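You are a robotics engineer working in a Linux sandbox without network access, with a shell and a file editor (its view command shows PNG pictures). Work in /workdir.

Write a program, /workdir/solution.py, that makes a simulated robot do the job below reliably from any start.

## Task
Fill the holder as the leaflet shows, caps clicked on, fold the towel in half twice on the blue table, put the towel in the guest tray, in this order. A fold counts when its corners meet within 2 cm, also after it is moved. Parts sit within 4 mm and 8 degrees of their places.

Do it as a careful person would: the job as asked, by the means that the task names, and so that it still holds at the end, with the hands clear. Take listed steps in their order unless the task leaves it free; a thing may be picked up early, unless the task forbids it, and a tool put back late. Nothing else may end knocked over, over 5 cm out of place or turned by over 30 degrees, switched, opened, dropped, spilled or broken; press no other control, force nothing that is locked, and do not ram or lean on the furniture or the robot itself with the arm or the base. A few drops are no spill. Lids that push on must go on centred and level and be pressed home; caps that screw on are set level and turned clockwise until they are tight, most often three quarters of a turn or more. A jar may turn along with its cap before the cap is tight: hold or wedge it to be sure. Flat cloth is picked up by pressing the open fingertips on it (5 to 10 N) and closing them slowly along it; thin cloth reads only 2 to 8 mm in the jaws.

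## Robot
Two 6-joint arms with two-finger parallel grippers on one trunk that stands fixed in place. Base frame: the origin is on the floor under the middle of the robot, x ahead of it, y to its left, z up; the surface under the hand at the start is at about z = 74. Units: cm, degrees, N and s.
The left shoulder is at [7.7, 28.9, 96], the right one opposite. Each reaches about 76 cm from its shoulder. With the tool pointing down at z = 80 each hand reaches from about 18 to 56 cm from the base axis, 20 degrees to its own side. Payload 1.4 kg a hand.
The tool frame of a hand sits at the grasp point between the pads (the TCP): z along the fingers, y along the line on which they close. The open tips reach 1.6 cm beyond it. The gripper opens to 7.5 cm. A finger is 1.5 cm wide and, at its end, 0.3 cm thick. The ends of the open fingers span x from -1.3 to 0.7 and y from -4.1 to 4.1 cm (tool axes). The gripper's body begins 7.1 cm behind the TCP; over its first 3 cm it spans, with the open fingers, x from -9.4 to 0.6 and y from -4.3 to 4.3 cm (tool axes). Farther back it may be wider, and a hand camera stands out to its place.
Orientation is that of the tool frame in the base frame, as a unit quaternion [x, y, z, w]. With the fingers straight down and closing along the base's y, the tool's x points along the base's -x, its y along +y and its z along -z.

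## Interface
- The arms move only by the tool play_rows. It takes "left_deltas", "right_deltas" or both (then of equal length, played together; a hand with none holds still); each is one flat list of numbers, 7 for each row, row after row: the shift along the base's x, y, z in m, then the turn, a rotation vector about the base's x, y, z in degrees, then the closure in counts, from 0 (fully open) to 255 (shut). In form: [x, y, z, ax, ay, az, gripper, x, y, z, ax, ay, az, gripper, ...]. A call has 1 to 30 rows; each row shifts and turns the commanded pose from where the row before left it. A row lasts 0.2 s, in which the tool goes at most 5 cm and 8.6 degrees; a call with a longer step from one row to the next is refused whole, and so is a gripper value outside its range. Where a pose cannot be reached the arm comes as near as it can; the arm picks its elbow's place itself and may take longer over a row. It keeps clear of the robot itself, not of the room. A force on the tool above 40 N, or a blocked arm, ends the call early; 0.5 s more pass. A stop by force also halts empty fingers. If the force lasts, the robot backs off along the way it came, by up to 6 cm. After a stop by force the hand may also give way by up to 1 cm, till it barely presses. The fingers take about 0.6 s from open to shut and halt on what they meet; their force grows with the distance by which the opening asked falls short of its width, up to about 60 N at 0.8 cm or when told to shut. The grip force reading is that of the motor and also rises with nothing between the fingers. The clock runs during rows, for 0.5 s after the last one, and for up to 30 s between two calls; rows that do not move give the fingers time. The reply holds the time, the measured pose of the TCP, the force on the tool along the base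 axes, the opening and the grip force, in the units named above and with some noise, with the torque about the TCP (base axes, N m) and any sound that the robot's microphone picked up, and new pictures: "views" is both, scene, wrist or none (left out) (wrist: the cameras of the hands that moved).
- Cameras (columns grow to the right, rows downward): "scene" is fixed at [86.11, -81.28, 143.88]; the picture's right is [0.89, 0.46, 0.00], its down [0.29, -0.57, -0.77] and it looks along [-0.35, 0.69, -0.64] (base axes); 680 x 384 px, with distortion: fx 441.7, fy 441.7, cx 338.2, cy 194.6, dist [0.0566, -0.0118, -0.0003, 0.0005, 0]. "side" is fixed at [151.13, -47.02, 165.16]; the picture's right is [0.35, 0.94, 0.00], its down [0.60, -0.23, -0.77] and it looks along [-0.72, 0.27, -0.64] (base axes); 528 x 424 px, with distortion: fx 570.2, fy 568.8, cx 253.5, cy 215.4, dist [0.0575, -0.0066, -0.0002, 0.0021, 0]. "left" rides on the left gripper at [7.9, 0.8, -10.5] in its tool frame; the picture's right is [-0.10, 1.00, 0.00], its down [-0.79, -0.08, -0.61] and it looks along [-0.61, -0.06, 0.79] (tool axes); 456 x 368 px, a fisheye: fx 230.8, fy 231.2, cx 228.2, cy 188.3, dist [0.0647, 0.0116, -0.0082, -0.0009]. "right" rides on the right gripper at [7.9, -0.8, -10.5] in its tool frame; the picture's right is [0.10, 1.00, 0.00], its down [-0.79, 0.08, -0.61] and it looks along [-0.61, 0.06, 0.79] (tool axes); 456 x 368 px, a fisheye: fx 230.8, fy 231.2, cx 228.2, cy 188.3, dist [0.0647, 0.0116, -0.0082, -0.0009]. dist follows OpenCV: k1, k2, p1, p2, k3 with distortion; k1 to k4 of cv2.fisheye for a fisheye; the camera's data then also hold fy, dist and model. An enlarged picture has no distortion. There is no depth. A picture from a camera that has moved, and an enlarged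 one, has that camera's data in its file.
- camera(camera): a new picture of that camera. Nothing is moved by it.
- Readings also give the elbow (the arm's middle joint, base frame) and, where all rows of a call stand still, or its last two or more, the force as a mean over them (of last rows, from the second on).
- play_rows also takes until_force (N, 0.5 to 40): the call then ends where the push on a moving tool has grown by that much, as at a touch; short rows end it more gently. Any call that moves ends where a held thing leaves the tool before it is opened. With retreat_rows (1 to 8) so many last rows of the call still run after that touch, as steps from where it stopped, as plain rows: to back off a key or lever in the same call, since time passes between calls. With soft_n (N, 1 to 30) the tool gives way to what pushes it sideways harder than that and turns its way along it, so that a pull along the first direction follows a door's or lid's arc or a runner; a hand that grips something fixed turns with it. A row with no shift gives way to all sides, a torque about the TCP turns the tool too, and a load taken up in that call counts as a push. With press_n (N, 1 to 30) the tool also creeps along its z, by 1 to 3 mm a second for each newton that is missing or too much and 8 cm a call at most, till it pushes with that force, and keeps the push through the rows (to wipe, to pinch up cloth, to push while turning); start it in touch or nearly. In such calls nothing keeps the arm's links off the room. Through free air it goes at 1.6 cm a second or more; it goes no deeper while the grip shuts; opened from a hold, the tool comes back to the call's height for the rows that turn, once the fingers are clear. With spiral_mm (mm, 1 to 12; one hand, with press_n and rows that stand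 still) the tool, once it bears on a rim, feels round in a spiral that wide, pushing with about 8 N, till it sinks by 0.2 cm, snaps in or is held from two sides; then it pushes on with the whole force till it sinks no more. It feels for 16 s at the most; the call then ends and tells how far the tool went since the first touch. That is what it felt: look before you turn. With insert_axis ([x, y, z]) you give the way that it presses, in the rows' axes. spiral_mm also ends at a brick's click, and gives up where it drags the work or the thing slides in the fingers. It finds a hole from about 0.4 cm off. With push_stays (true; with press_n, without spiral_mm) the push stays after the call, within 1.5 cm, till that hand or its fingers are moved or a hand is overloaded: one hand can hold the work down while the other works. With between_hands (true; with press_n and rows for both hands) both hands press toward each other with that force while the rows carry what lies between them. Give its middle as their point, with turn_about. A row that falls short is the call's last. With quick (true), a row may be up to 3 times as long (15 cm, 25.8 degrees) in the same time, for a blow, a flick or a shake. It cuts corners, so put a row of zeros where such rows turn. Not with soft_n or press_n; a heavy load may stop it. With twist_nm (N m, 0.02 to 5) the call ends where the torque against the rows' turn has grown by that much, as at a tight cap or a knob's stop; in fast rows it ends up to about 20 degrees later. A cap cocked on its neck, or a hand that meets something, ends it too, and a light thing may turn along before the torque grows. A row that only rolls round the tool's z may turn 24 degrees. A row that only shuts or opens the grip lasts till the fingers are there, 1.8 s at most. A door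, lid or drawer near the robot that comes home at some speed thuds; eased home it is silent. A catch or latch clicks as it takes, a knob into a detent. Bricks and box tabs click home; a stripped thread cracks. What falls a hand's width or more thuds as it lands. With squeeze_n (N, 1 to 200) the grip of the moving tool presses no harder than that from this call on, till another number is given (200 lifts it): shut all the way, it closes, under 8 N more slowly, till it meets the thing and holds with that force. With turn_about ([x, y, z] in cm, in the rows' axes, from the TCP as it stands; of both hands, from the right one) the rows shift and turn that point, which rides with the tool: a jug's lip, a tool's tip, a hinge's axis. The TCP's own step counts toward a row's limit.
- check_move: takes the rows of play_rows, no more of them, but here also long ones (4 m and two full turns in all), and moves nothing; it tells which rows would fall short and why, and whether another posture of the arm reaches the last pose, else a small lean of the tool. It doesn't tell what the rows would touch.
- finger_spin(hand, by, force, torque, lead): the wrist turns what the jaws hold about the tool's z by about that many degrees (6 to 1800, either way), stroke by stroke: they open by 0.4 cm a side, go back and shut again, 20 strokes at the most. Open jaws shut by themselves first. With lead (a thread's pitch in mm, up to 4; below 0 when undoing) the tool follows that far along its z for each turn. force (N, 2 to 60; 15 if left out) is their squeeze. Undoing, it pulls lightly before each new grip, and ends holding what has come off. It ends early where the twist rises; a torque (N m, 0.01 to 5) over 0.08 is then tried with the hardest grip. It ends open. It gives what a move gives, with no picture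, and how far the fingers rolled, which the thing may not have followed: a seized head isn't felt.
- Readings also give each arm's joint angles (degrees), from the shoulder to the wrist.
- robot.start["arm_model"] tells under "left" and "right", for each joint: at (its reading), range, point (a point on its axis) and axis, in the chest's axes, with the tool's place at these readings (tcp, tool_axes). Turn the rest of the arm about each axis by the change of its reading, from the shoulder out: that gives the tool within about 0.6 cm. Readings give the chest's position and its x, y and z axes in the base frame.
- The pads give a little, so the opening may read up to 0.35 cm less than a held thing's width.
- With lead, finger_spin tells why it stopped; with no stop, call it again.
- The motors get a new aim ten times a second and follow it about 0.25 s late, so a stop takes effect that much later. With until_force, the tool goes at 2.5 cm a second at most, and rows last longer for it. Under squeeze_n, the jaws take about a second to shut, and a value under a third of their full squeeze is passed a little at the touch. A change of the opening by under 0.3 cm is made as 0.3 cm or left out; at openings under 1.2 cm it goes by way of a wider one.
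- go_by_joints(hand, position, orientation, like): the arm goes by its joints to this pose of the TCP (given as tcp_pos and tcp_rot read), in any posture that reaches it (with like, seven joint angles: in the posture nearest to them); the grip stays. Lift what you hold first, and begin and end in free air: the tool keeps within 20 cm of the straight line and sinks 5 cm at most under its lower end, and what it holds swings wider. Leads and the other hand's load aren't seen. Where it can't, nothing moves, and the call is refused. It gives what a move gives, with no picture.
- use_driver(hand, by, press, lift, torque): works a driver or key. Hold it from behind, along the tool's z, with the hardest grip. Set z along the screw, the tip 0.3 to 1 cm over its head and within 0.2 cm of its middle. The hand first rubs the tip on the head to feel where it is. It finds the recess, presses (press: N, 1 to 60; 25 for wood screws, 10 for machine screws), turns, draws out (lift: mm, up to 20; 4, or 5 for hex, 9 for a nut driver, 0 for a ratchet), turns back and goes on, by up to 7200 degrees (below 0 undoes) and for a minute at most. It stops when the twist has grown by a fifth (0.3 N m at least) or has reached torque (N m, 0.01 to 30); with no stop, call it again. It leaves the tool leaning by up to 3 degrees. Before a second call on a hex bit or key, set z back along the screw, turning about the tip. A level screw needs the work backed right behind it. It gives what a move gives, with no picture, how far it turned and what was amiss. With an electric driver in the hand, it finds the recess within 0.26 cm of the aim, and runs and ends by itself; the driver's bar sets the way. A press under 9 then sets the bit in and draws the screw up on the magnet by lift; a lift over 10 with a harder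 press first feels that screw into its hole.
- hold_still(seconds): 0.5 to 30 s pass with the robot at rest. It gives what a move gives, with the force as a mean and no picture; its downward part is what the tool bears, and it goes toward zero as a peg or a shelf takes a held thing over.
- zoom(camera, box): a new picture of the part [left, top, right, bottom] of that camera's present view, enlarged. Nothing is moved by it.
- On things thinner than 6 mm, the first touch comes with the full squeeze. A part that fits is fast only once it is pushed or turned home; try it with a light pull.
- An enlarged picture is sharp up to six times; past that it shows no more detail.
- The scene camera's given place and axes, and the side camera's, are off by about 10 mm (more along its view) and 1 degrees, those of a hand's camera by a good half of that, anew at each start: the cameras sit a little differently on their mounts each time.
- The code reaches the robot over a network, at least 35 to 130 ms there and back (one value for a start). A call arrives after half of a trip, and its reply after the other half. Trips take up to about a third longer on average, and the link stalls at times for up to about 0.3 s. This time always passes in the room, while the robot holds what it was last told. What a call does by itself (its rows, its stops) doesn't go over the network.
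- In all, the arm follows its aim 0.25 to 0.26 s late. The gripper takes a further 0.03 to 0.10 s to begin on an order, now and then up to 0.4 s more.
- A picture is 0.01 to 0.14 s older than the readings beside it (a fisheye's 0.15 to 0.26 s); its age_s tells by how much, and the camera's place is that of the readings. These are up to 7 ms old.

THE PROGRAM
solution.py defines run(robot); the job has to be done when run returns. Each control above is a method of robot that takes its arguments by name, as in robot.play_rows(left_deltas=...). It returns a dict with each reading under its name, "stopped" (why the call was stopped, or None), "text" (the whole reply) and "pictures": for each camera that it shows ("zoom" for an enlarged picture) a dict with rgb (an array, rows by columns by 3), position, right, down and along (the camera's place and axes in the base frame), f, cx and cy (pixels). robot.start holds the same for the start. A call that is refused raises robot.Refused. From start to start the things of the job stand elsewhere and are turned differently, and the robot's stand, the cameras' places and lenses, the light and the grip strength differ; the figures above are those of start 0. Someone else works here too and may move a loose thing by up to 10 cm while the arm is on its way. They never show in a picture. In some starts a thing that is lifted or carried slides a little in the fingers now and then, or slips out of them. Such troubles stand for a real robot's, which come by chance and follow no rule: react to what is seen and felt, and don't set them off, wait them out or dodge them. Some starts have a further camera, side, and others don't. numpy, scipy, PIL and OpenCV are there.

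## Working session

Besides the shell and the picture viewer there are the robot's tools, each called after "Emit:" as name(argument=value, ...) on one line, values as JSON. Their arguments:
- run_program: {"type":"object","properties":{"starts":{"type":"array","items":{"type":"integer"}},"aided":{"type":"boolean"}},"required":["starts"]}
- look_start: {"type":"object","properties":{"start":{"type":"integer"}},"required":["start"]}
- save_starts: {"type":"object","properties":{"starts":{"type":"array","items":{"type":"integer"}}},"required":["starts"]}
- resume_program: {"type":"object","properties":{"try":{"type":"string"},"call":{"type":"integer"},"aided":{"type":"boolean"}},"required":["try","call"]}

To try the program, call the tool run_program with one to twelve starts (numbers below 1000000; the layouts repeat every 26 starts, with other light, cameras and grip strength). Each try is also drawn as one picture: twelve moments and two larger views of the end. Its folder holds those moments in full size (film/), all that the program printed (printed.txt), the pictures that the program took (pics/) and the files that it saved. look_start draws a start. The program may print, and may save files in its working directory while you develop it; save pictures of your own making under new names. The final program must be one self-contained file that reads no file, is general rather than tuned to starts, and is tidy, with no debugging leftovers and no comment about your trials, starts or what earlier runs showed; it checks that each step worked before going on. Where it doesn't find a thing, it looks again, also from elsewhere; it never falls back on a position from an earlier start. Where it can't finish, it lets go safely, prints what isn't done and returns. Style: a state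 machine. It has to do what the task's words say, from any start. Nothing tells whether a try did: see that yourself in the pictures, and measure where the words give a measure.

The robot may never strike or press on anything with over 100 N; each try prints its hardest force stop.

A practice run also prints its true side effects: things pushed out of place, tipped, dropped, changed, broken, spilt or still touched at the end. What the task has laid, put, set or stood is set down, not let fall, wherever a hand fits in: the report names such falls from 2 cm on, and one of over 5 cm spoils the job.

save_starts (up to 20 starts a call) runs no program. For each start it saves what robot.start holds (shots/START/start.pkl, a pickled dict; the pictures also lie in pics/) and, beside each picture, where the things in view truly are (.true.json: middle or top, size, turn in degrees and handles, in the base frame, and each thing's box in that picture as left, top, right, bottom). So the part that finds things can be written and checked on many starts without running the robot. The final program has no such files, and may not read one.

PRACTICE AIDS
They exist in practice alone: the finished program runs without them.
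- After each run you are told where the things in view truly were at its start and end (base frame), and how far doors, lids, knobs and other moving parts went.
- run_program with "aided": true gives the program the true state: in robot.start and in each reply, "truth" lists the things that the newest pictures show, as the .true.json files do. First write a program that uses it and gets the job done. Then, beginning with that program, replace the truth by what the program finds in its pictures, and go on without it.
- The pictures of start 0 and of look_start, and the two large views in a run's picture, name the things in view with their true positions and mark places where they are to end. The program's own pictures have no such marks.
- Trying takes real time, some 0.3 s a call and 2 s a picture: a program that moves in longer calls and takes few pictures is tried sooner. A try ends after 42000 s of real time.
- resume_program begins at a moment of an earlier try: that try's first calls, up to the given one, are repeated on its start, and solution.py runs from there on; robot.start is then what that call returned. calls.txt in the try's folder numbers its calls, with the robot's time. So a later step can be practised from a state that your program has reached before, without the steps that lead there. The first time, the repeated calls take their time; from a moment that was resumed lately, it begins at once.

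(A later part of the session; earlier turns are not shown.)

Emit:
run_program(starts=[307,308,309,310,311,312,313,314,315,316,319,320])

```text
start 307: the program ran to its end; ended at 771 s after 446 calls; force stops 1, the hardest at 45 N; side effects: none; picture: runs/138_start307/film.png
truly, at the start (base frame, cm): mini shampoo bottle middle [65.0, 15.1, 77.6], turned 95.0 degrees; mini hair oil bottle middle [32.2, 14.4, 77.6], turned 63.0 degrees; mini body wash bottle middle [47.0, 11.3, 77.6], turned -71.0 degrees; mini lotion bottle middle [45.2, 27.6, 77.6], turned -152.0 degrees; talc shaker middle [35.9, 34.2, 77.3], turned 153.0 degrees; bottle cap middle [52.1, 12.8, 74.8], turned -72.0 degrees; bottle cap middle [64.8, 20.1, 74.8], turned 69.0 degrees; bottle cap middle [37.7, 18.8, 74.8], turned -171.0 degrees; bottle cap middle [25.1, 27.8, 74.8], turned 61.0 degrees; towel middle [32.5, -11.8, 76.3], its own corners [[35.4, -2.6, 74.3], [27.5, -13.0, 74.3], [22.8, -17.2, 77.1], [41.8, -3.4, 74.3]], 23% lying open; blue table top [54.0, -7.0, 74.0], turned -90.0 degrees; tray top [43.6, -44.2, 74.5], turned -92.0 degrees; bottle holder middle [52.5, -7.0, 75.2], turned -90.0 degrees
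truly, at the end (base frame, cm): mini shampoo bottle middle [52.4, 4.3, 78.4], turned 80.0 degrees; mini hair oil bottle middle [52.4, -1.3, 78.4], turned 47.0 degrees; mini body wash bottle middle [52.4, -6.9, 78.4], turned -70.0 degrees; mini lotion bottle middle [52.4, -12.5, 78.4], turned 169.0 degrees; talc shaker middle [52.4, -18.1, 78.1], turned 128.0 degrees; bottle cap middle [52.4, -1.3, 81.9], turned -81.0 degrees; bottle cap middle [52.4, -6.9, 81.9], turned 41.0 degrees; bottle cap middle [52.4, -12.5, 81.9], turned 153.0 degrees; bottle cap middle [52.4, 4.3, 81.9], turned 101.0 degrees; towel middle [43.1, -44.5, 75.7], its own corners [[34.2, -37.7, 74.8], [34.1, -37.9, 76.7], [33.7, -37.9, 76.0], [33.2, -38.3, 75.3]], 26% lying open; blue table top [54.0, -7.0, 74.0], turned -90.0 degrees; tray top [43.6, -44.2, 74.5], turned -92.0 degrees; guest tray middle [43.6, -44.2, 75.4], turned -92.0 degrees
Done: the holder is filled and the folded towel lies in the tray.

start 308: the program ran to its end; ended at 771 s after 426 calls; force stops 0; side effects: none; picture: runs/138_start308/film.png
truly, at the start (base frame, cm): mini shampoo bottle middle [42.3, 26.1, 77.6], turned 59.0 degrees; mini hair oil bottle middle [43.4, 36.1, 77.6], turned 115.0 degrees; mini body wash bottle middle [31.2, 13.5, 77.6], turned -23.0 degrees; mini lotion bottle middle [35.2, 34.0, 77.6], turned 50.0 degrees; talc shaker middle [37.2, 17.2, 77.3], turned 14.0 degrees; bottle cap middle [22.3, 21.0, 74.8], turned -13.0 degrees; bottle cap middle [21.9, 36.5, 74.8], turned 140.0 degrees; bottle cap middle [20.2, 8.9, 74.8], turned 11.0 degrees; bottle cap middle [21.3, -0.1, 74.8], turned 116.0 degrees; towel middle [33.7, -10.0, 76.6], its own corners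 [[34.3, -0.1, 74.3], [28.2, -11.3, 74.3], [25.1, -14.5, 78.3], [42.1, -1.0, 74.3]], 23% lying open; blue table top [49.0, -2.0, 74.0], turned -90.0 degrees; tray top [44.0, -30.3, 74.5], turned -91.0 degrees; bottle holder middle [47.5, -2.0, 75.2], turned -90.0 degrees; guest tray middle [44.0, -30.3, 75.4], turned -91.0 degrees; leaflet middle [64.8, 5.8, 87.3], turned -93.0 degrees
truly, at the end (base frame, cm): mini shampoo bottle middle [47.6, 9.2, 78.4], turned -21.0 degrees; mini hair oil bottle middle [47.5, 3.5, 78.4], turned 27.0 degrees; mini body wash bottle middle [47.5, -1.9, 78.4], turned -18.0 degrees; mini lotion bottle middle [47.6, -7.7, 78.4], turned -14.0 degrees; talc shaker middle [47.6, -13.2, 78.1], turned -21.0 degrees; bottle cap middle [47.5, -1.9, 81.9], turned 83.0 degrees; bottle cap middle [47.5, 3.5, 81.9], turned -170.0 degrees; bottle cap middle [47.6, 9.2, 81.9], turned 117.0 degrees; bottle cap middle [47.6, -7.7, 81.9], turned -9.0 degrees; towel middle [43.3, -30.2, 75.7], its own corners [[34.2, -24.3, 76.6], [33.8, -24.6, 74.8], [33.1, -24.6, 75.4], [32.8, -24.8, 75.9]], 27% lying open; blue table top [49.0, -2.0, 74.0], turned -90.0 degrees; tray top [44.0, -30.3, 74.5], turned -91.0 degrees; guest tray middle [44.0, -30.3, 75.4], turned -91.0 degrees
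Done: the holder is filled and the folded towel lies in the tray.

start 309: the program ran to its end; ended at 126 s after 139 calls; force stops 0; side effects: none; picture: runs/138_start309/film.png
truly, at the start (base frame, cm): mini shampoo bottle middle [32.4, 33.0, 77.6], turned 179.0 degrees; mini hair oil bottle middle [39.1, 36.2, 77.6], turned -83.0 degrees; mini body wash bottle middle [55.9, 29.2, 77.6], turned 79.0 degrees; mini lotion bottle middle [30.3, 14.0, 77.6], turned -5.0 degrees; talc shaker middle [49.4, 47.9, 77.3], turned -7.0 degrees; bottle cap middle [29.4, 45.1, 74.8], turned 132.0 degrees; bottle cap middle [61.4, 44.2, 74.8], turned -119.0 degrees; bottle cap middle [39.0, 21.9, 74.8], turned -24.0 degrees; bottle cap middle [48.2, 29.0, 74.8], turned 142.0 degrees; towel middle [36.0, 3.6, 76.3], its own corners [[34.2, 12.9, 74.3], [32.3, -0.4, 74.3], [30.6, -5.0, 76.2], [40.2, 15.9, 74.3]], 23% lying open; blue table top [59.0, 8.0, 74.0], turned -90.0 degrees; tray top [54.6, -32.6, 74.5], turned -109.0 degrees; bottle holder middle [57.5, 8.0, 75.2], turned -90.0 degrees
truly, at the end (base frame, cm): mini shampoo bottle middle [32.4, 33.0, 77.6], turned 179.0 degrees; mini hair oil bottle middle [39.1, 36.2, 77.6], turned -83.0 degrees; mini body wash bottle middle [55.9, 29.2, 77.6], turned 79.0 degrees; mini lotion bottle middle [30.3, 14.0, 77.6], turned -5.0 degrees; talc shaker middle [44.0, 45.8, 75.6], turned -72.0 degrees; bottle cap middle [29.4, 45.1, 74.8], turned 132.0 degrees; bottle cap middle [61.4, 44.2, 74.8], turned -119.0 degrees; bottle cap middle [39.0, 21.9, 74.8], turned -24.0 degrees; bottle cap middle [48.2, 29.0, 74.8], turned 142.0 degrees; towel middle [36.0, 3.6, 76.3], its own corners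 [[34.2, 12.9, 74.3], [32.3, -0.4, 74.3], [30.6, -5.0, 76.2], [40.2, 15.9, 74.3]], 23% lying open; blue table top [59.0, 8.0, 74.0], turned -90.0 degrees; tray top [54.6, -32.6, 74.5], turned -109.0 degrees
Setback in pick: the left arm stopped: stopped in row 6 (left hand): the held thing left the tool; the commanded pose is now the measured one.
Not done: the shampoo is not in the holder.
Not done: the shampoo has no cap on.
Not done: the hair oil is not in the holder.
Not done: the hair oil has no cap on.
Not done: the body wash is not in the holder.
Not done: the body wash has no cap on.
Not done: the lotion is not in the holder.
Not done: the lotion has no cap on.
Not done: the talc is not in the holder.
Not done: the towel does not lie neatly folded in the tray.

start 310: the program ran to its end; ended at 1253 s after 634 calls; force stops 0; side effects: none; picture: runs/138_start310/film.png
truly, at the start (base frame, cm): mini shampoo bottle middle [36.0, 27.1, 77.6], turned -161.0 degrees; mini hair oil bottle middle [55.2, 32.0, 77.6], turned 50.0 degrees; mini body wash bottle middle [47.2, 36.0, 77.6], turned -162.0 degrees; mini lotion bottle middle [24.9, 16.7, 77.6], turned 35.0 degrees; talc shaker middle [39.7, 17.7, 77.3], turned 35.0 degrees; bottle cap middle [28.6, 31.1, 74.8], turned 89.0 degrees; bottle cap middle [39.4, 36.9, 74.8], turned 35.0 degrees; bottle cap middle [33.8, 20.6, 74.8], turned -89.0 degrees; towel middle [34.3, 1.2, 76.4], its own corners [[33.6, 10.9, 74.3], [30.6, -2.7, 74.3], [28.6, -3.2, 76.9], [39.6, 12.1, 74.8]], 23% lying open; blue table top [49.0, -2.0, 74.0], turned -90.0 degrees; tray top [35.8, -34.6, 74.5], turned -117.0 degrees; bottle holder middle [47.5, -2.0, 75.2], turned -90.0 degrees; guest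 tray middle [35.8, -34.6, 75.4], turned -117.0 degrees; leaflet middle [70.6, -12.7, 87.3], turned -86.0 degrees
truly, at the end (base frame, cm): mini shampoo bottle middle [47.5, 9.3, 78.4], turned 117.0 degrees; mini hair oil bottle middle [47.5, 3.7, 78.4], turned -15.0 degrees; mini body wash bottle middle [47.5, -1.9, 78.4], turned 121.0 degrees; mini lotion bottle middle [47.5, -7.5, 78.4], turned 10.0 degrees; talc shaker middle [47.4, -13.3, 78.1], turned 3.0 degrees; bottle cap middle [47.5, 3.7, 81.9], turned 158.0 degrees; bottle cap middle [47.5, -1.9, 81.9], turned -15.0 degrees; bottle cap middle [47.5, 9.3, 81.9], turned 174.0 degrees; bottle cap middle [47.5, -7.5, 81.9], turned -113.0 degrees; towel middle [35.2, -34.1, 75.7], its own corners [[30.3, -24.4, 76.7], [30.2, -24.1, 74.8], [30.3, -24.1, 75.5], [28.8, -24.1, 75.7]], 27% lying open; blue table top [49.0, -2.0, 74.0], turned -90.0 degrees; tray top [35.8, -34.6, 74.5], turned -117.0 degrees; guest tray middle [35.8, -34.6, 75.4], turned -117.0 degrees
Setback in spread_out: the fingers have missed the towel.
Setback in spread_out: the fingers have missed the towel.
Setback in fold_lengthwise: the hands stopped: stopped in row 26 (right hand): the held thing left the tool; the commanded pose is now the measured one.
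Setback in shake_out: the fingers have missed the towel.
Done: the holder is filled and the folded towel lies in the tray.

start 311: the program ran to its end; ended at 1744 s after 883 calls; force stops 0; side effects: none; picture: runs/138_start311/film.png
truly, at the start (base frame, cm): mini shampoo bottle middle [36.2, 20.1, 77.6], turned -33.0 degrees; mini hair oil bottle middle [47.7, 26.7, 77.6], turned 57.0 degrees; mini body wash bottle middle [26.4, 25.2, 77.6], turned -150.0 degrees; mini lotion bottle middle [28.4, 15.7, 77.6], turned -70.0 degrees; talc shaker middle [55.0, 20.3, 77.3], turned 86.0 degrees; bottle cap middle [37.8, 8.1, 74.8], turned 9.0 degrees; bottle cap middle [49.0, 12.7, 74.8], turned 6.0 degrees; bottle cap middle [65.1, 29.2, 74.8], turned 54.0 degrees; bottle cap middle [33.8, 14.3, 74.8], turned -67.0 degrees; towel middle [38.0, -12.3, 76.1], its own corners [[39.5, -3.6, 74.3], [33.2, -15.1, 74.3], [31.3, -15.2, 76.8], [48.3, -4.8, 74.5]], 24% lying open; blue table top [54.0, -7.0, 74.0], turned -90.0 degrees; tray top [43.2, -39.3, 74.5], turned -121.0 degrees; bottle holder middle [52.5, -7.0, 75.2], turned -90.0 degrees; guest tray middle [43.2, -39.3, 75.4], turned -121.0 degrees; leaflet middle [73.6, 2.7, 87.3], turned -99.0 degrees
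truly, at the end (base frame, cm): mini shampoo bottle middle [52.7, 4.2, 78.4], turned -60.0 degrees; mini hair oil bottle middle [52.7, -1.4, 78.4], turned 13.0 degrees; mini body wash bottle middle [52.6, -6.9, 78.4], turned -129.0 degrees; mini lotion bottle middle [52.4, -12.5, 78.4], turned -69.0 degrees; talc shaker middle [52.6, -18.3, 78.1], turned 52.0 degrees; bottle cap middle [52.4, -12.5, 81.9], turned -21.0 degrees; bottle cap middle [52.7, -1.4, 81.9], turned -7.0 degrees; bottle cap middle [52.7, 4.2, 81.9], turned 40.0 degrees; bottle cap middle [52.6, -6.9, 81.9], turned -99.0 degrees; towel middle [42.3, -38.9, 75.7], its own corners [[37.0, -28.6, 75.9], [36.5, -28.9, 75.4], [37.9, -28.5, 74.9], [37.9, -29.0, 76.5]], 26% lying open; blue table top [54.0, -7.0, 74.0], turned -90.0 degrees; tray top [43.2, -39.3, 74.5], turned -121.0 degrees; guest tray middle [43.2, -39.3, 75.4], turned -121.0 degrees
Setback in spread_out: the fingers have missed the towel.
Setback in fold_lengthwise: the hands stopped: stopped in row 21 (right hand): the held thing left the tool; the commanded pose is now the measured one.
Done: the holder is filled and the folded towel lies in the tray.

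start 312: the program ran to its end; ended at 770 s after 424 calls; force stops 0; side effects: none; picture: runs/138_start312/film.png
truly, at the start (base frame, cm): mini shampoo bottle middle [22.2, 4.5, 77.6], turned -44.0 degrees; mini hair oil bottle middle [37.7, 16.0, 77.6], turned 0.0 degrees; mini body wash bottle middle [39.8, 27.1, 77.6], turned 13.0 degrees; mini lotion bottle middle [32.6, -6.4, 77.6], turned -63.0 degrees; talc shaker middle [45.0, 12.4, 77.3], turned -27.0 degrees; bottle cap middle [21.5, 10.8, 74.8], turned -145.0 degrees; bottle cap middle [32.0, 6.0, 74.8], turned -31.0 degrees; bottle cap middle [32.2, 20.5, 74.8], turned -26.0 degrees; bottle cap middle [46.5, 3.4, 74.8], turned 89.0 degrees; towel middle [53.1, -16.4, 76.1], its own corners [[44.6, -13.7, 74.3], [55.3, -21.4, 74.3], [56.1, -24.1, 77.1], [46.2, -5.3, 74.3]], 24% lying open; blue table top [64.3, 4.9, 74.0], turned -45.0 degrees; tray top [75.0, -30.8, 74.5], turned -31.0 degrees; bottle holder middle [63.3, 3.9, 75.2], turned -45.0 degrees
truly, at the end (base frame, cm): mini shampoo bottle middle [55.3, 11.7, 78.4], turned 105.0 degrees; mini hair oil bottle middle [59.2, 7.9, 78.4], turned 1.0 degrees; mini body wash bottle middle [63.4, 3.9, 78.4], turned -12.0 degrees; mini lotion bottle middle [67.1, -0.2, 78.4], turned -79.0 degrees; talc shaker middle [71.3, -4.1, 78.1], turned -52.0 degrees; bottle cap middle [59.2, 7.9, 81.9], turned 90.0 degrees; bottle cap middle [55.3, 11.7, 81.9], turned -25.0 degrees; bottle cap middle [63.4, 3.9, 81.9], turned -1.0 degrees; bottle cap middle [67.1, -0.2, 81.9], turned 76.0 degrees; towel middle [74.0, -31.3, 75.9], its own corners [[64.4, -37.7, 75.1], [64.4, -37.9, 75.7], [64.3, -36.6, 76.9], [64.6, -37.0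, 74.8]], 26% lying open; blue table top [64.3, 4.9, 74.0], turned -45.0 degrees; tray top [75.0, -30.8, 74.5], turned -31.0 degrees
Setback in put: the cap does not snap onto the lotion.
Setback in put: the cap does not snap onto the lotion.
Done: the holder is filled and the folded towel lies in the tray.

start 313: the program ran to its end; ended at 838 s after 445 calls; force stops 0; side effects: none; picture: runs/138_start313/film.png
truly, at the start (base frame, cm): mini shampoo bottle middle [39.1, 24.1, 77.6], turned 162.0 degrees; mini hair oil bottle middle [45.8, 20.2, 77.6], turned -49.0 degrees; mini body wash bottle middle [63.1, 29.2, 77.6], turned 98.0 degrees; mini lotion bottle middle [47.6, 12.4, 77.6], turned -126.0 degrees; talc shaker middle [62.0, 17.7, 77.3], turned 94.0 degrees; bottle cap middle [56.7, 24.6, 74.8], turned -175.0 degrees; bottle cap middle [47.8, 29.5, 74.8], turned -65.0 degrees; bottle cap middle [49.9, 39.3, 74.8], turned -116.0 degrees; bottle cap middle [41.1, 12.0, 74.8], turned -56.0 degrees; towel middle [38.3, -8.0, 76.2], its own corners [[33.3, 1.0, 74.3], [35.7, -12.7, 74.3], [36.0, -19.7, 76.2], [40.3, 4.4, 74.3]], 25% lying open; blue table top [59.0, -2.0, 74.0], turned -90.0 degrees; tray top [43.5, -34.5, 74.5], turned -79.0 degrees; bottle holder middle [57.5, -2.0, 75.2], turned -90.0 degrees; guest tray middle [43.5, -34.5, 75.4], turned -79.0 degrees
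truly, at the end (base frame, cm): mini shampoo bottle middle [57.6, 9.1, 78.4], turned 135.0 degrees; mini hair oil bottle middle [57.6, 3.5, 78.4], turned -77.0 degrees; mini body wash bottle middle [57.4, -2.0, 78.4], turned 67.0 degrees; mini lotion bottle middle [57.5, -7.7, 78.4], turned 176.0 degrees; talc shaker middle [57.6, -13.3, 78.1], turned 81.0 degrees; bottle cap middle [57.4, -2.0, 81.9], turned 160.0 degrees; bottle cap middle [57.6, 3.5, 81.9], turned -92.0 degrees; bottle cap middle [57.6, 9.1, 81.9], turned -150.0 degrees; bottle cap middle [57.5, -7.7, 81.9], turned -82.0 degrees; towel middle [41.8, -34.6, 75.7], its own corners [[31.5, -29.5, 75.2], [31.1, -30.0, 75.6], [32.6, -29.1, 76.9], [32.3, -30.1, 74.8]], 26% lying open; blue table top [59.0, -2.0, 74.0], turned -90.0 degrees; tray top [43.5, -34.5, 74.5], turned -79.0 degrees; guest tray middle [43.5, -34.5, 75.4], turned -79.0 degrees
Done: the holder is filled and the folded towel lies in the tray.

start 314: the program ran to its end; ended at 677 s after 394 calls; force stops 0; side effects: none; picture: runs/138_start314/film.png
truly, at the start (base frame, cm): mini shampoo bottle middle [41.1, 31.4, 77.6], turned 142.0 degrees; mini hair oil bottle middle [34.6, 44.3, 77.6], turned 103.0 degrees; mini body wash bottle middle [54.0, 56.1, 77.6], turned 42.0 degrees; mini lotion bottle middle [27.9, 45.7, 77.6], turned -70.0 degrees; talc shaker middle [40.2, 38.6, 77.3], turned 101.0 degrees; bottle cap middle [54.5, 44.8, 74.8], turned 1.0 degrees; bottle cap middle [65.0, 42.8, 74.8], turned 104.0 degrees; bottle cap middle [53.5, 38.2, 74.8], turned 4.0 degrees; bottle cap middle [47.5, 35.4, 74.8], turned 57.0 degrees; towel middle [43.0, 13.5, 76.1], its own corners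 [[44.4, 22.6, 74.3], [38.2, 10.8, 74.3], [36.0, 10.0, 77.1], [52.5, 21.3, 74.4]], 23% lying open; blue table top [59.0, 18.0, 74.0], turned -90.0 degrees; tray top [45.3, -10.5, 74.5], turned -93.0 degrees; guest tray middle [45.3, -10.5, 75.4], turned -93.0 degrees; bottle holder middle [57.5, 18.0, 75.2], turned -90.0 degrees
truly, at the end (base frame, cm): mini shampoo bottle middle [57.4, 29.3, 78.4], turned 94.0 degrees; mini hair oil bottle middle [57.5, 23.7, 78.4], turned 22.0 degrees; mini body wash bottle middle [57.6, 18.1, 78.4], turned -30.0 degrees; mini lotion bottle middle [57.6, 12.5, 78.4], turned -109.0 degrees; talc shaker middle [57.4, 6.9, 78.1], turned 76.0 degrees; bottle cap middle [57.6, 18.1, 81.9], turned -29.0 degrees; bottle cap middle [57.4, 29.3, 81.9], turned 91.0 degrees; bottle cap middle [57.5, 23.7, 81.9], turned -13.0 degrees; bottle cap middle [57.6, 12.5, 81.9], turned 31.0 degrees; towel middle [45.6, -10.1, 75.7], its own corners [[38.4, -3.2, 77.0], [36.7, -2.6, 74.8], [35.8, -3.1, 75.6], [37.6, -2.3, 76.6]], 27% lying open; blue table top [59.0, 18.0, 74.0], turned -90.0 degrees; tray top [45.3, -10.5, 74.5], turned -93.0 degrees
Done: the holder is filled and the folded towel lies in the tray.

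start 315: the program ran to its end; ended at 804 s after 444 calls; force stops 0; side effects: none; picture: runs/138_start315/film.png
truly, at the start (base frame, cm): mini shampoo bottle middle [51.7, 18.0, 77.6], turned 176.0 degrees; mini hair oil bottle middle [76.4, 18.5, 77.6], turned 27.0 degrees; mini body wash bottle middle [32.2, 11.8, 77.6], turned 161.0 degrees; mini lotion bottle middle [62.8, 14.0, 77.6], turned -108.0 degrees; talc shaker middle [52.3, 7.5, 77.3], turned 70.0 degrees; bottle cap middle [45.7, 26.6, 74.8], turned -64.0 degrees; bottle cap middle [54.1, 23.5, 74.8], turned 90.0 degrees; bottle cap middle [52.6, 38.9, 74.8], turned -158.0 degrees; bottle cap middle [46.7, 10.9, 74.8], turned 67.0 degrees; towel middle [46.9, -14.5, 76.3], its own corners [[43.2, -5.2, 74.3], [43.0, -18.4, 74.3], [44.2, -27.9, 74.3], [49.9, -3.6, 74.3]], 26% lying open; blue table top [64.0, -7.0, 74.0], turned -90.0 degrees; tray top [48.2, -42.3, 74.5], turned -119.0 degrees; bottle holder middle [62.5, -7.0, 75.2], turned -90.0 degrees; guest tray middle [48.2, -42.3, 75.4], turned -119.0 degrees
truly, at the end (base frame, cm): mini shampoo bottle middle [62.2, 4.3, 78.4], turned 136.0 degrees; mini hair oil bottle middle [62.3, -1.3, 78.4], turned -22.0 degrees; mini body wash bottle middle [62.3, -6.8, 78.4], turned -178.0 degrees; mini lotion bottle middle [62.3, -12.4, 78.4], turned -145.0 degrees; talc shaker middle [62.5, -18.2, 78.1], turned 44.0 degrees; bottle cap middle [62.3, -6.8, 81.9], turned -93.0 degrees; bottle cap middle [62.3, -1.3, 81.9], turned 69.0 degrees; bottle cap middle [62.2, 4.3, 81.9], turned 166.0 degrees; bottle cap middle [62.3, -12.4, 81.9], turned 40.0 degrees; towel middle [47.4, -41.6, 75.7], its own corners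 [[42.3, -31.5, 74.8], [42.6, -32.1, 76.6], [41.6, -31.6, 76.1], [41.5, -31.5, 75.1]], 26% lying open; blue table top [64.0, -7.0, 74.0], turned -90.0 degrees; tray top [48.2, -42.3, 74.5], turned -119.0 degrees; guest tray middle [48.2, -42.3, 75.4], turned -119.0 degrees
Setback in pick: the left arm stopped: stopped in row 6 (left hand): the held thing left the tool; the commanded pose is now the measured one.
Done: the holder is filled and the folded towel lies in the tray.

start 316: the program ran to its end; ended at 654 s after 382 calls; force stops 0; side effects: none; picture: runs/138_start316/film.png
truly, at the start (base frame, cm): mini shampoo bottle middle [34.3, 53.0, 77.6], turned -91.0 degrees; mini hair oil bottle middle [24.2, 27.5, 77.6], turned 127.0 degrees; mini body wash bottle middle [24.8, 61.6, 77.6], turned 143.0 degrees; mini lotion bottle middle [17.9, 60.2, 77.6], turned -6.0 degrees; talc shaker middle [36.6, 66.9, 77.3], turned 11.0 degrees; bottle cap middle [5.5, 45.2, 74.8], turned -90.0 degrees; bottle cap middle [24.7, 36.7, 74.8], turned 48.0 degrees; bottle cap middle [31.8, 47.9, 74.8], turned -61.0 degrees; bottle cap middle [23.6, 46.9, 74.8], turned -168.0 degrees; towel middle [40.3, 22.2, 76.1], its own corners [[35.9, 29.8, 74.3], [38.6, 17.0, 74.3], [37.1, 15.2, 76.9], [43.8, 34.2, 74.3]], 24% lying open; blue table top [50.2, 40.3, 74.0], turned -45.0 degrees; tray top [65.7, 8.3, 74.5], turned -51.0 degrees; bottle holder middle [49.1, 39.2, 75.2], turned -45.0 degrees; guest tray middle [65.7, 8.3, 75.4], turned -51.0 degrees
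truly, at the end (base frame, cm): mini shampoo bottle middle [41.2, 47.2, 78.4], turned -58.0 degrees; mini hair oil bottle middle [45.2, 43.1, 78.4], turned -147.0 degrees; mini body wash bottle middle [49.2, 39.4, 78.4], turned 51.0 degrees; mini lotion bottle middle [53.1, 35.4, 78.4], turned -68.0 degrees; talc shaker middle [57.1, 31.3, 78.1], turned -37.0 degrees; bottle cap middle [41.2, 47.2, 81.9], turned -64.0 degrees; bottle cap middle [45.2, 43.1, 81.9], turned 18.0 degrees; bottle cap middle [49.2, 39.4, 81.9], turned -113.0 degrees; bottle cap middle [53.1, 35.4, 81.9], turned -161.0 degrees; towel middle [65.1, 9.5, 75.9], its own corners [[54.2, 5.5, 75.8], [54.1, 5.4, 75.0], [54.8, 6.0, 74.8], [54.8, 6.2, 76.7]], 25% lying open; blue table top [50.2, 40.3, 74.0], turned -45.0 degrees; tray top [65.7, 8.3, 74.5], turned -51.0 degrees; bottle holder middle [49.1, 39.2, 75.2], turned -45.0 degrees
Done: the holder is filled and the folded towel lies in the tray.

start 319: the program ran to its end; ended at 608 s after 383 calls; force stops 0; side effects: none; picture: runs/138_start319/film.png
truly, at the start (base frame, cm): mini shampoo bottle middle [40.4, 33.3, 77.6], turned 161.0 degrees; mini hair oil bottle middle [38.5, 55.8, 77.6], turned 54.0 degrees; mini body wash bottle middle [30.6, 24.4, 77.6], turned 17.0 degrees; mini lotion bottle middle [43.6, 42.8, 77.6], turned -162.0 degrees; talc shaker middle [31.8, 41.4, 77.3], turned -5.0 degrees; bottle cap middle [35.8, 22.4, 74.8], turned -46.0 degrees; bottle cap middle [21.2, 40.0, 74.8], turned -19.0 degrees; bottle cap middle [43.9, 27.1, 74.8], turned 70.0 degrees; bottle cap middle [25.4, 28.1, 74.8], turned -24.0 degrees; towel middle [52.0, 6.1, 76.2], its own corners [[44.9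, 13.0, 74.3], [50.3, 0.8, 74.3], [52.0, -3.6, 76.5], [50.2, 18.1, 74.3]], 24% lying open; blue table top [64.3, 26.2, 74.0], turned -45.0 degrees; tray top [75.7, -10.7, 74.5], turned -36.0 degrees; bottle holder middle [63.3, 25.1, 75.2], turned -45.0 degrees; leaflet middle [69.5, 44.5, 87.3], turned -45.0 degrees
truly, at the end (base frame, cm): mini shampoo bottle middle [55.4, 33.2, 78.4], turned 116.0 degrees; mini hair oil bottle middle [59.3, 29.1, 78.4], turned -2.0 degrees; mini body wash bottle middle [63.2, 25.2, 78.4], turned 55.0 degrees; mini lotion bottle middle [67.1, 21.1, 78.4], turned 171.0 degrees; talc shaker middle [71.0, 17.2, 78.1], turned -71.0 degrees; bottle cap middle [63.2, 25.2, 81.9], turned -36.0 degrees; bottle cap middle [55.4, 33.2, 81.9], turned 56.0 degrees; bottle cap middle [67.1, 21.1, 81.9], turned 66.0 degrees; bottle cap middle [59.3, 29.1, 81.9], turned 41.0 degrees; towel middle [72.4, -10.1, 76.0], its own corners [[62.7, -13.2, 74.8], [62.4, -15.0, 77.7], [61.9, -15.0, 77.1], [62.5, -15.1, 75.6]], 25% lying open; blue table top [64.3, 26.2, 74.0], turned -45.0 degrees; tray top [75.7, -10.7, 74.5], turned -36.0 degrees
Done: the holder is filled and the folded towel lies in the tray.

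start 320: the program ran to its end; ended at 1072 s after 552 calls; force stops 1, the hardest at 40 N; side effects: none; picture: runs/138_start320/film.png
truly, at the start (base frame, cm): mini shampoo bottle middle [69.6, 21.6, 77.6], turned -65.0 degrees; mini hair oil bottle middle [47.2, 11.8, 77.6], turned -151.0 degrees; mini body wash bottle middle [44.0, 19.3, 77.6], turned 171.0 degrees; mini lotion bottle middle [50.2, 25.9, 77.6], turned -160.0 degrees; talc shaker middle [56.4, 20.4, 77.3], turned 166.0 degrees; bottle cap middle [64.5, 2.7, 74.8], turned 32.0 degrees; bottle cap middle [60.3, 9.2, 74.8], turned -127.0 degrees; bottle cap middle [55.0, 0.1, 74.8], turned 70.0 degrees; bottle cap middle [70.8, 1.9, 74.8], turned 51.0 degrees; towel middle [35.0, -3.3, 76.1], its own corners [[41.0, 4.4, 74.3], [29.8, -2.9, 74.3], [21.8, -8.8, 74.6], [47.0, 1.3, 74.3]], 26% lying open; blue table top [54.4, -14.9, 74.0], turned -135.0 degrees; tray top [23.7, -28.8, 74.5], turned -148.0 degrees; guest tray middle [23.7, -28.8, 75.4], turned -148.0 degrees; bottle holder middle [53.4, -13.8, 75.2], turned -135.0 degrees
truly, at the end (base frame, cm): mini shampoo bottle middle [61.4, -5.9, 78.4], turned -100.0 degrees; mini hair oil bottle middle [57.2, -9.8, 78.4], turned -162.0 degrees; mini body wash bottle middle [53.4, -13.6, 78.4], turned 129.0 degrees; mini lotion bottle middle [49.4, -17.6, 78.4], turned 159.0 degrees; talc shaker middle [45.5, -21.8, 78.1], turned 139.0 degrees; bottle cap middle [57.2, -9.8, 81.9], turned 19.0 degrees; bottle cap middle [53.4, -13.6, 81.9], turned -148.0 degrees; bottle cap middle [49.4, -17.6, 81.9], turned 55.0 degrees; bottle cap middle [61.4, -5.9, 81.9], turned 27.0 degrees; towel middle [24.6, -27.2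, 75.7], its own corners [[25.4, -16.4, 76.5], [25.1, -16.3, 74.8], [24.1, -15.6, 75.1], [24.4, -15.2, 75.7]], 27% lying open; blue table top [54.4, -14.9, 74.0], turned -135.0 degrees; tray top [23.7, -28.8, 74.5], turned -148.0 degrees; guest tray middle [23.7, -28.8, 75.4], turned -148.0 degrees
Setback in spread_out: the fingers have missed the towel.
Setback in shake_out: the fingers have missed the towel.
Setback in spread_out: the hands stopped: stopped in row 15 (left hand): the held thing left the tool; the commanded pose is now the measured one.
Done: the holder is filled and the folded towel lies in the tray.
```

```bash
cd /workdir && ls && wc -l src/*.py solution.py && cat runs/138_start309/printed.txt && tail -50 runs/138_start309/calls.txt | cut -c1-220
```

```text
__pycache__
base.py
build.py
cal1.py
cal2.py
cal_obs.pkl
cd.py
colstat.py
core.py
cs.py
cy.py
dev.py
e1.py
ed.py
ends115.txt
f1.py
f2.py
fin.py
ft.py
ft2.py
go1
hdr.py
lay.py
lg
lint.py
lk.py
log.txt
lw
map.py
mj.py
mj_new.txt
mjall
mk.py
mock.py
mock2.py
mont.py
ms.py
mv.py
old.txt
old_g_towel.py
p1.py
p10.py
p11.py
p12.py
p13.py
p2.py
p3.py
p4.py
p5.py
p6.py
p7.py
p8.py
p9.py
pf.py
pics
q1.py
q10.py
q11.py
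q12.py
q13.py
q14.py
q15.py
q16.py
q17.py
q18.py
q19.py
q2.py
q20.py
q21.py
q22.py
q23.py
q24.py
q25.py
q26.py
q27.py
q28.py
q29.py
q3.py
q30.py
q31.py
q32.py
q33.py
q34.py
q35.py
q36.py
q37.py
q38.py
q39.py
q4.py
q40.py
q41.py
q42.py
q43.py
q5.py
q6.py
q7.py
q8.py
q9.py
r1.py
r2.py
r3.py
r3all
r4.py
resume.txt
rp.py
runs
s1.py
s10.py
s11.py
s12.py
s13.py
s14.py
s15.py
s16.py
s17.py
s18.py
s19.py
s2.py
s20.py
s21.py
s22.py
s23.py
s24.py
s3.py
s4.py
s5.py
s6.py
s7.py
s8.py
s9.py
see.py
sh1
shots
solution.py
solution_115.py
solution_138.py
src
src_016
src_058
src_061
src_062
src_063
src_078
src_080
src_093
src_113
src_114
src_115
src_138
st.py
start0
surveys.txt
t1.py
t2.py
tb.py
tb2.py
tb3.py
tl
tr.py
tw.py
v
variants.txt
vw.py
wh.py
x1.py
x2.py
x3.py
x4.py
x5.py
x6.py
x7.py
x8.py
x9.py
x_fold1.py
x_transfer.py
xh.py
xv.py
   199 src/a_geometry.py
   421 src/b_vision.py
   172 src/c_calibration.py
   470 src/d_scene.py
   328 src/e_arm.py
   332 src/f_holder.py
   204 src/g_towel.py
   378 src/h_strokes.py
   324 src/i_folding.py
   319 src/j_job.py
  3146 solution.py
  6293 total
Setback in pick: the left arm stopped: stopped in row 6 (left hand): the held thing left the tool; the commanded pose is now the measured one.
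Not done: the shampoo is not in the holder.
Not done: the shampoo has no cap on.
Not done: the hair oil is not in the holder.
Not done: the hair oil has no cap on.
Not done: the body wash is not in the holder.
Not done: the body wash has no cap on.
Not done: the lotion is not in the holder.
Not done: the lotion has no cap on.
Not done: the talc is not in the holder.
Not done: the towel does not lie neatly folded in the tray.
90 92.4 s camera
91 93.6 s play_rows
92 93.7 s camera
93 94.8 s play_rows
94 94.9 s camera
95 96.2 s play_rows
96 96.3 s camera
97 97.4 s play_rows
98 97.5 s camera
99 98.7 s play_rows
100 98.8 s camera
101 99.9 s play_rows
102 100.0 s camera
103 101.2 s play_rows
104 101.3 s camera
105 102.5 s play_rows
106 102.6 s camera
107 103.8 s play_rows
108 103.8 s camera
109 105.0 s play_rows
110 105.1 s camera
111 106.2 s play_rows
112 106.3 s camera
113 107.5 s play_rows
114 107.6 s camera
115 108.7 s play_rows
116 108.8 s camera
117 110.0 s play_rows
118 110.1 s camera
119 111.3 s play_rows
120 111.4 s camera
121 112.5 s play_rows
122 112.6 s camera
123 113.8 s play_rows
124 113.9 s camera
125 115.1 s play_rows
126 115.2 s camera
127 116.3 s play_rows
128 116.4 s camera
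129 117.6 s play_rows
130 117.7 s camera
131 118.8 s play_rows
132 119.0 s camera
133 120.1 s play_rows
134 120.2 s camera
135 121.3 s play_rows
136 121.5 s camera
137 122.7 s play_rows
138 122.8 s camera
139 125.5 s play_rows
```

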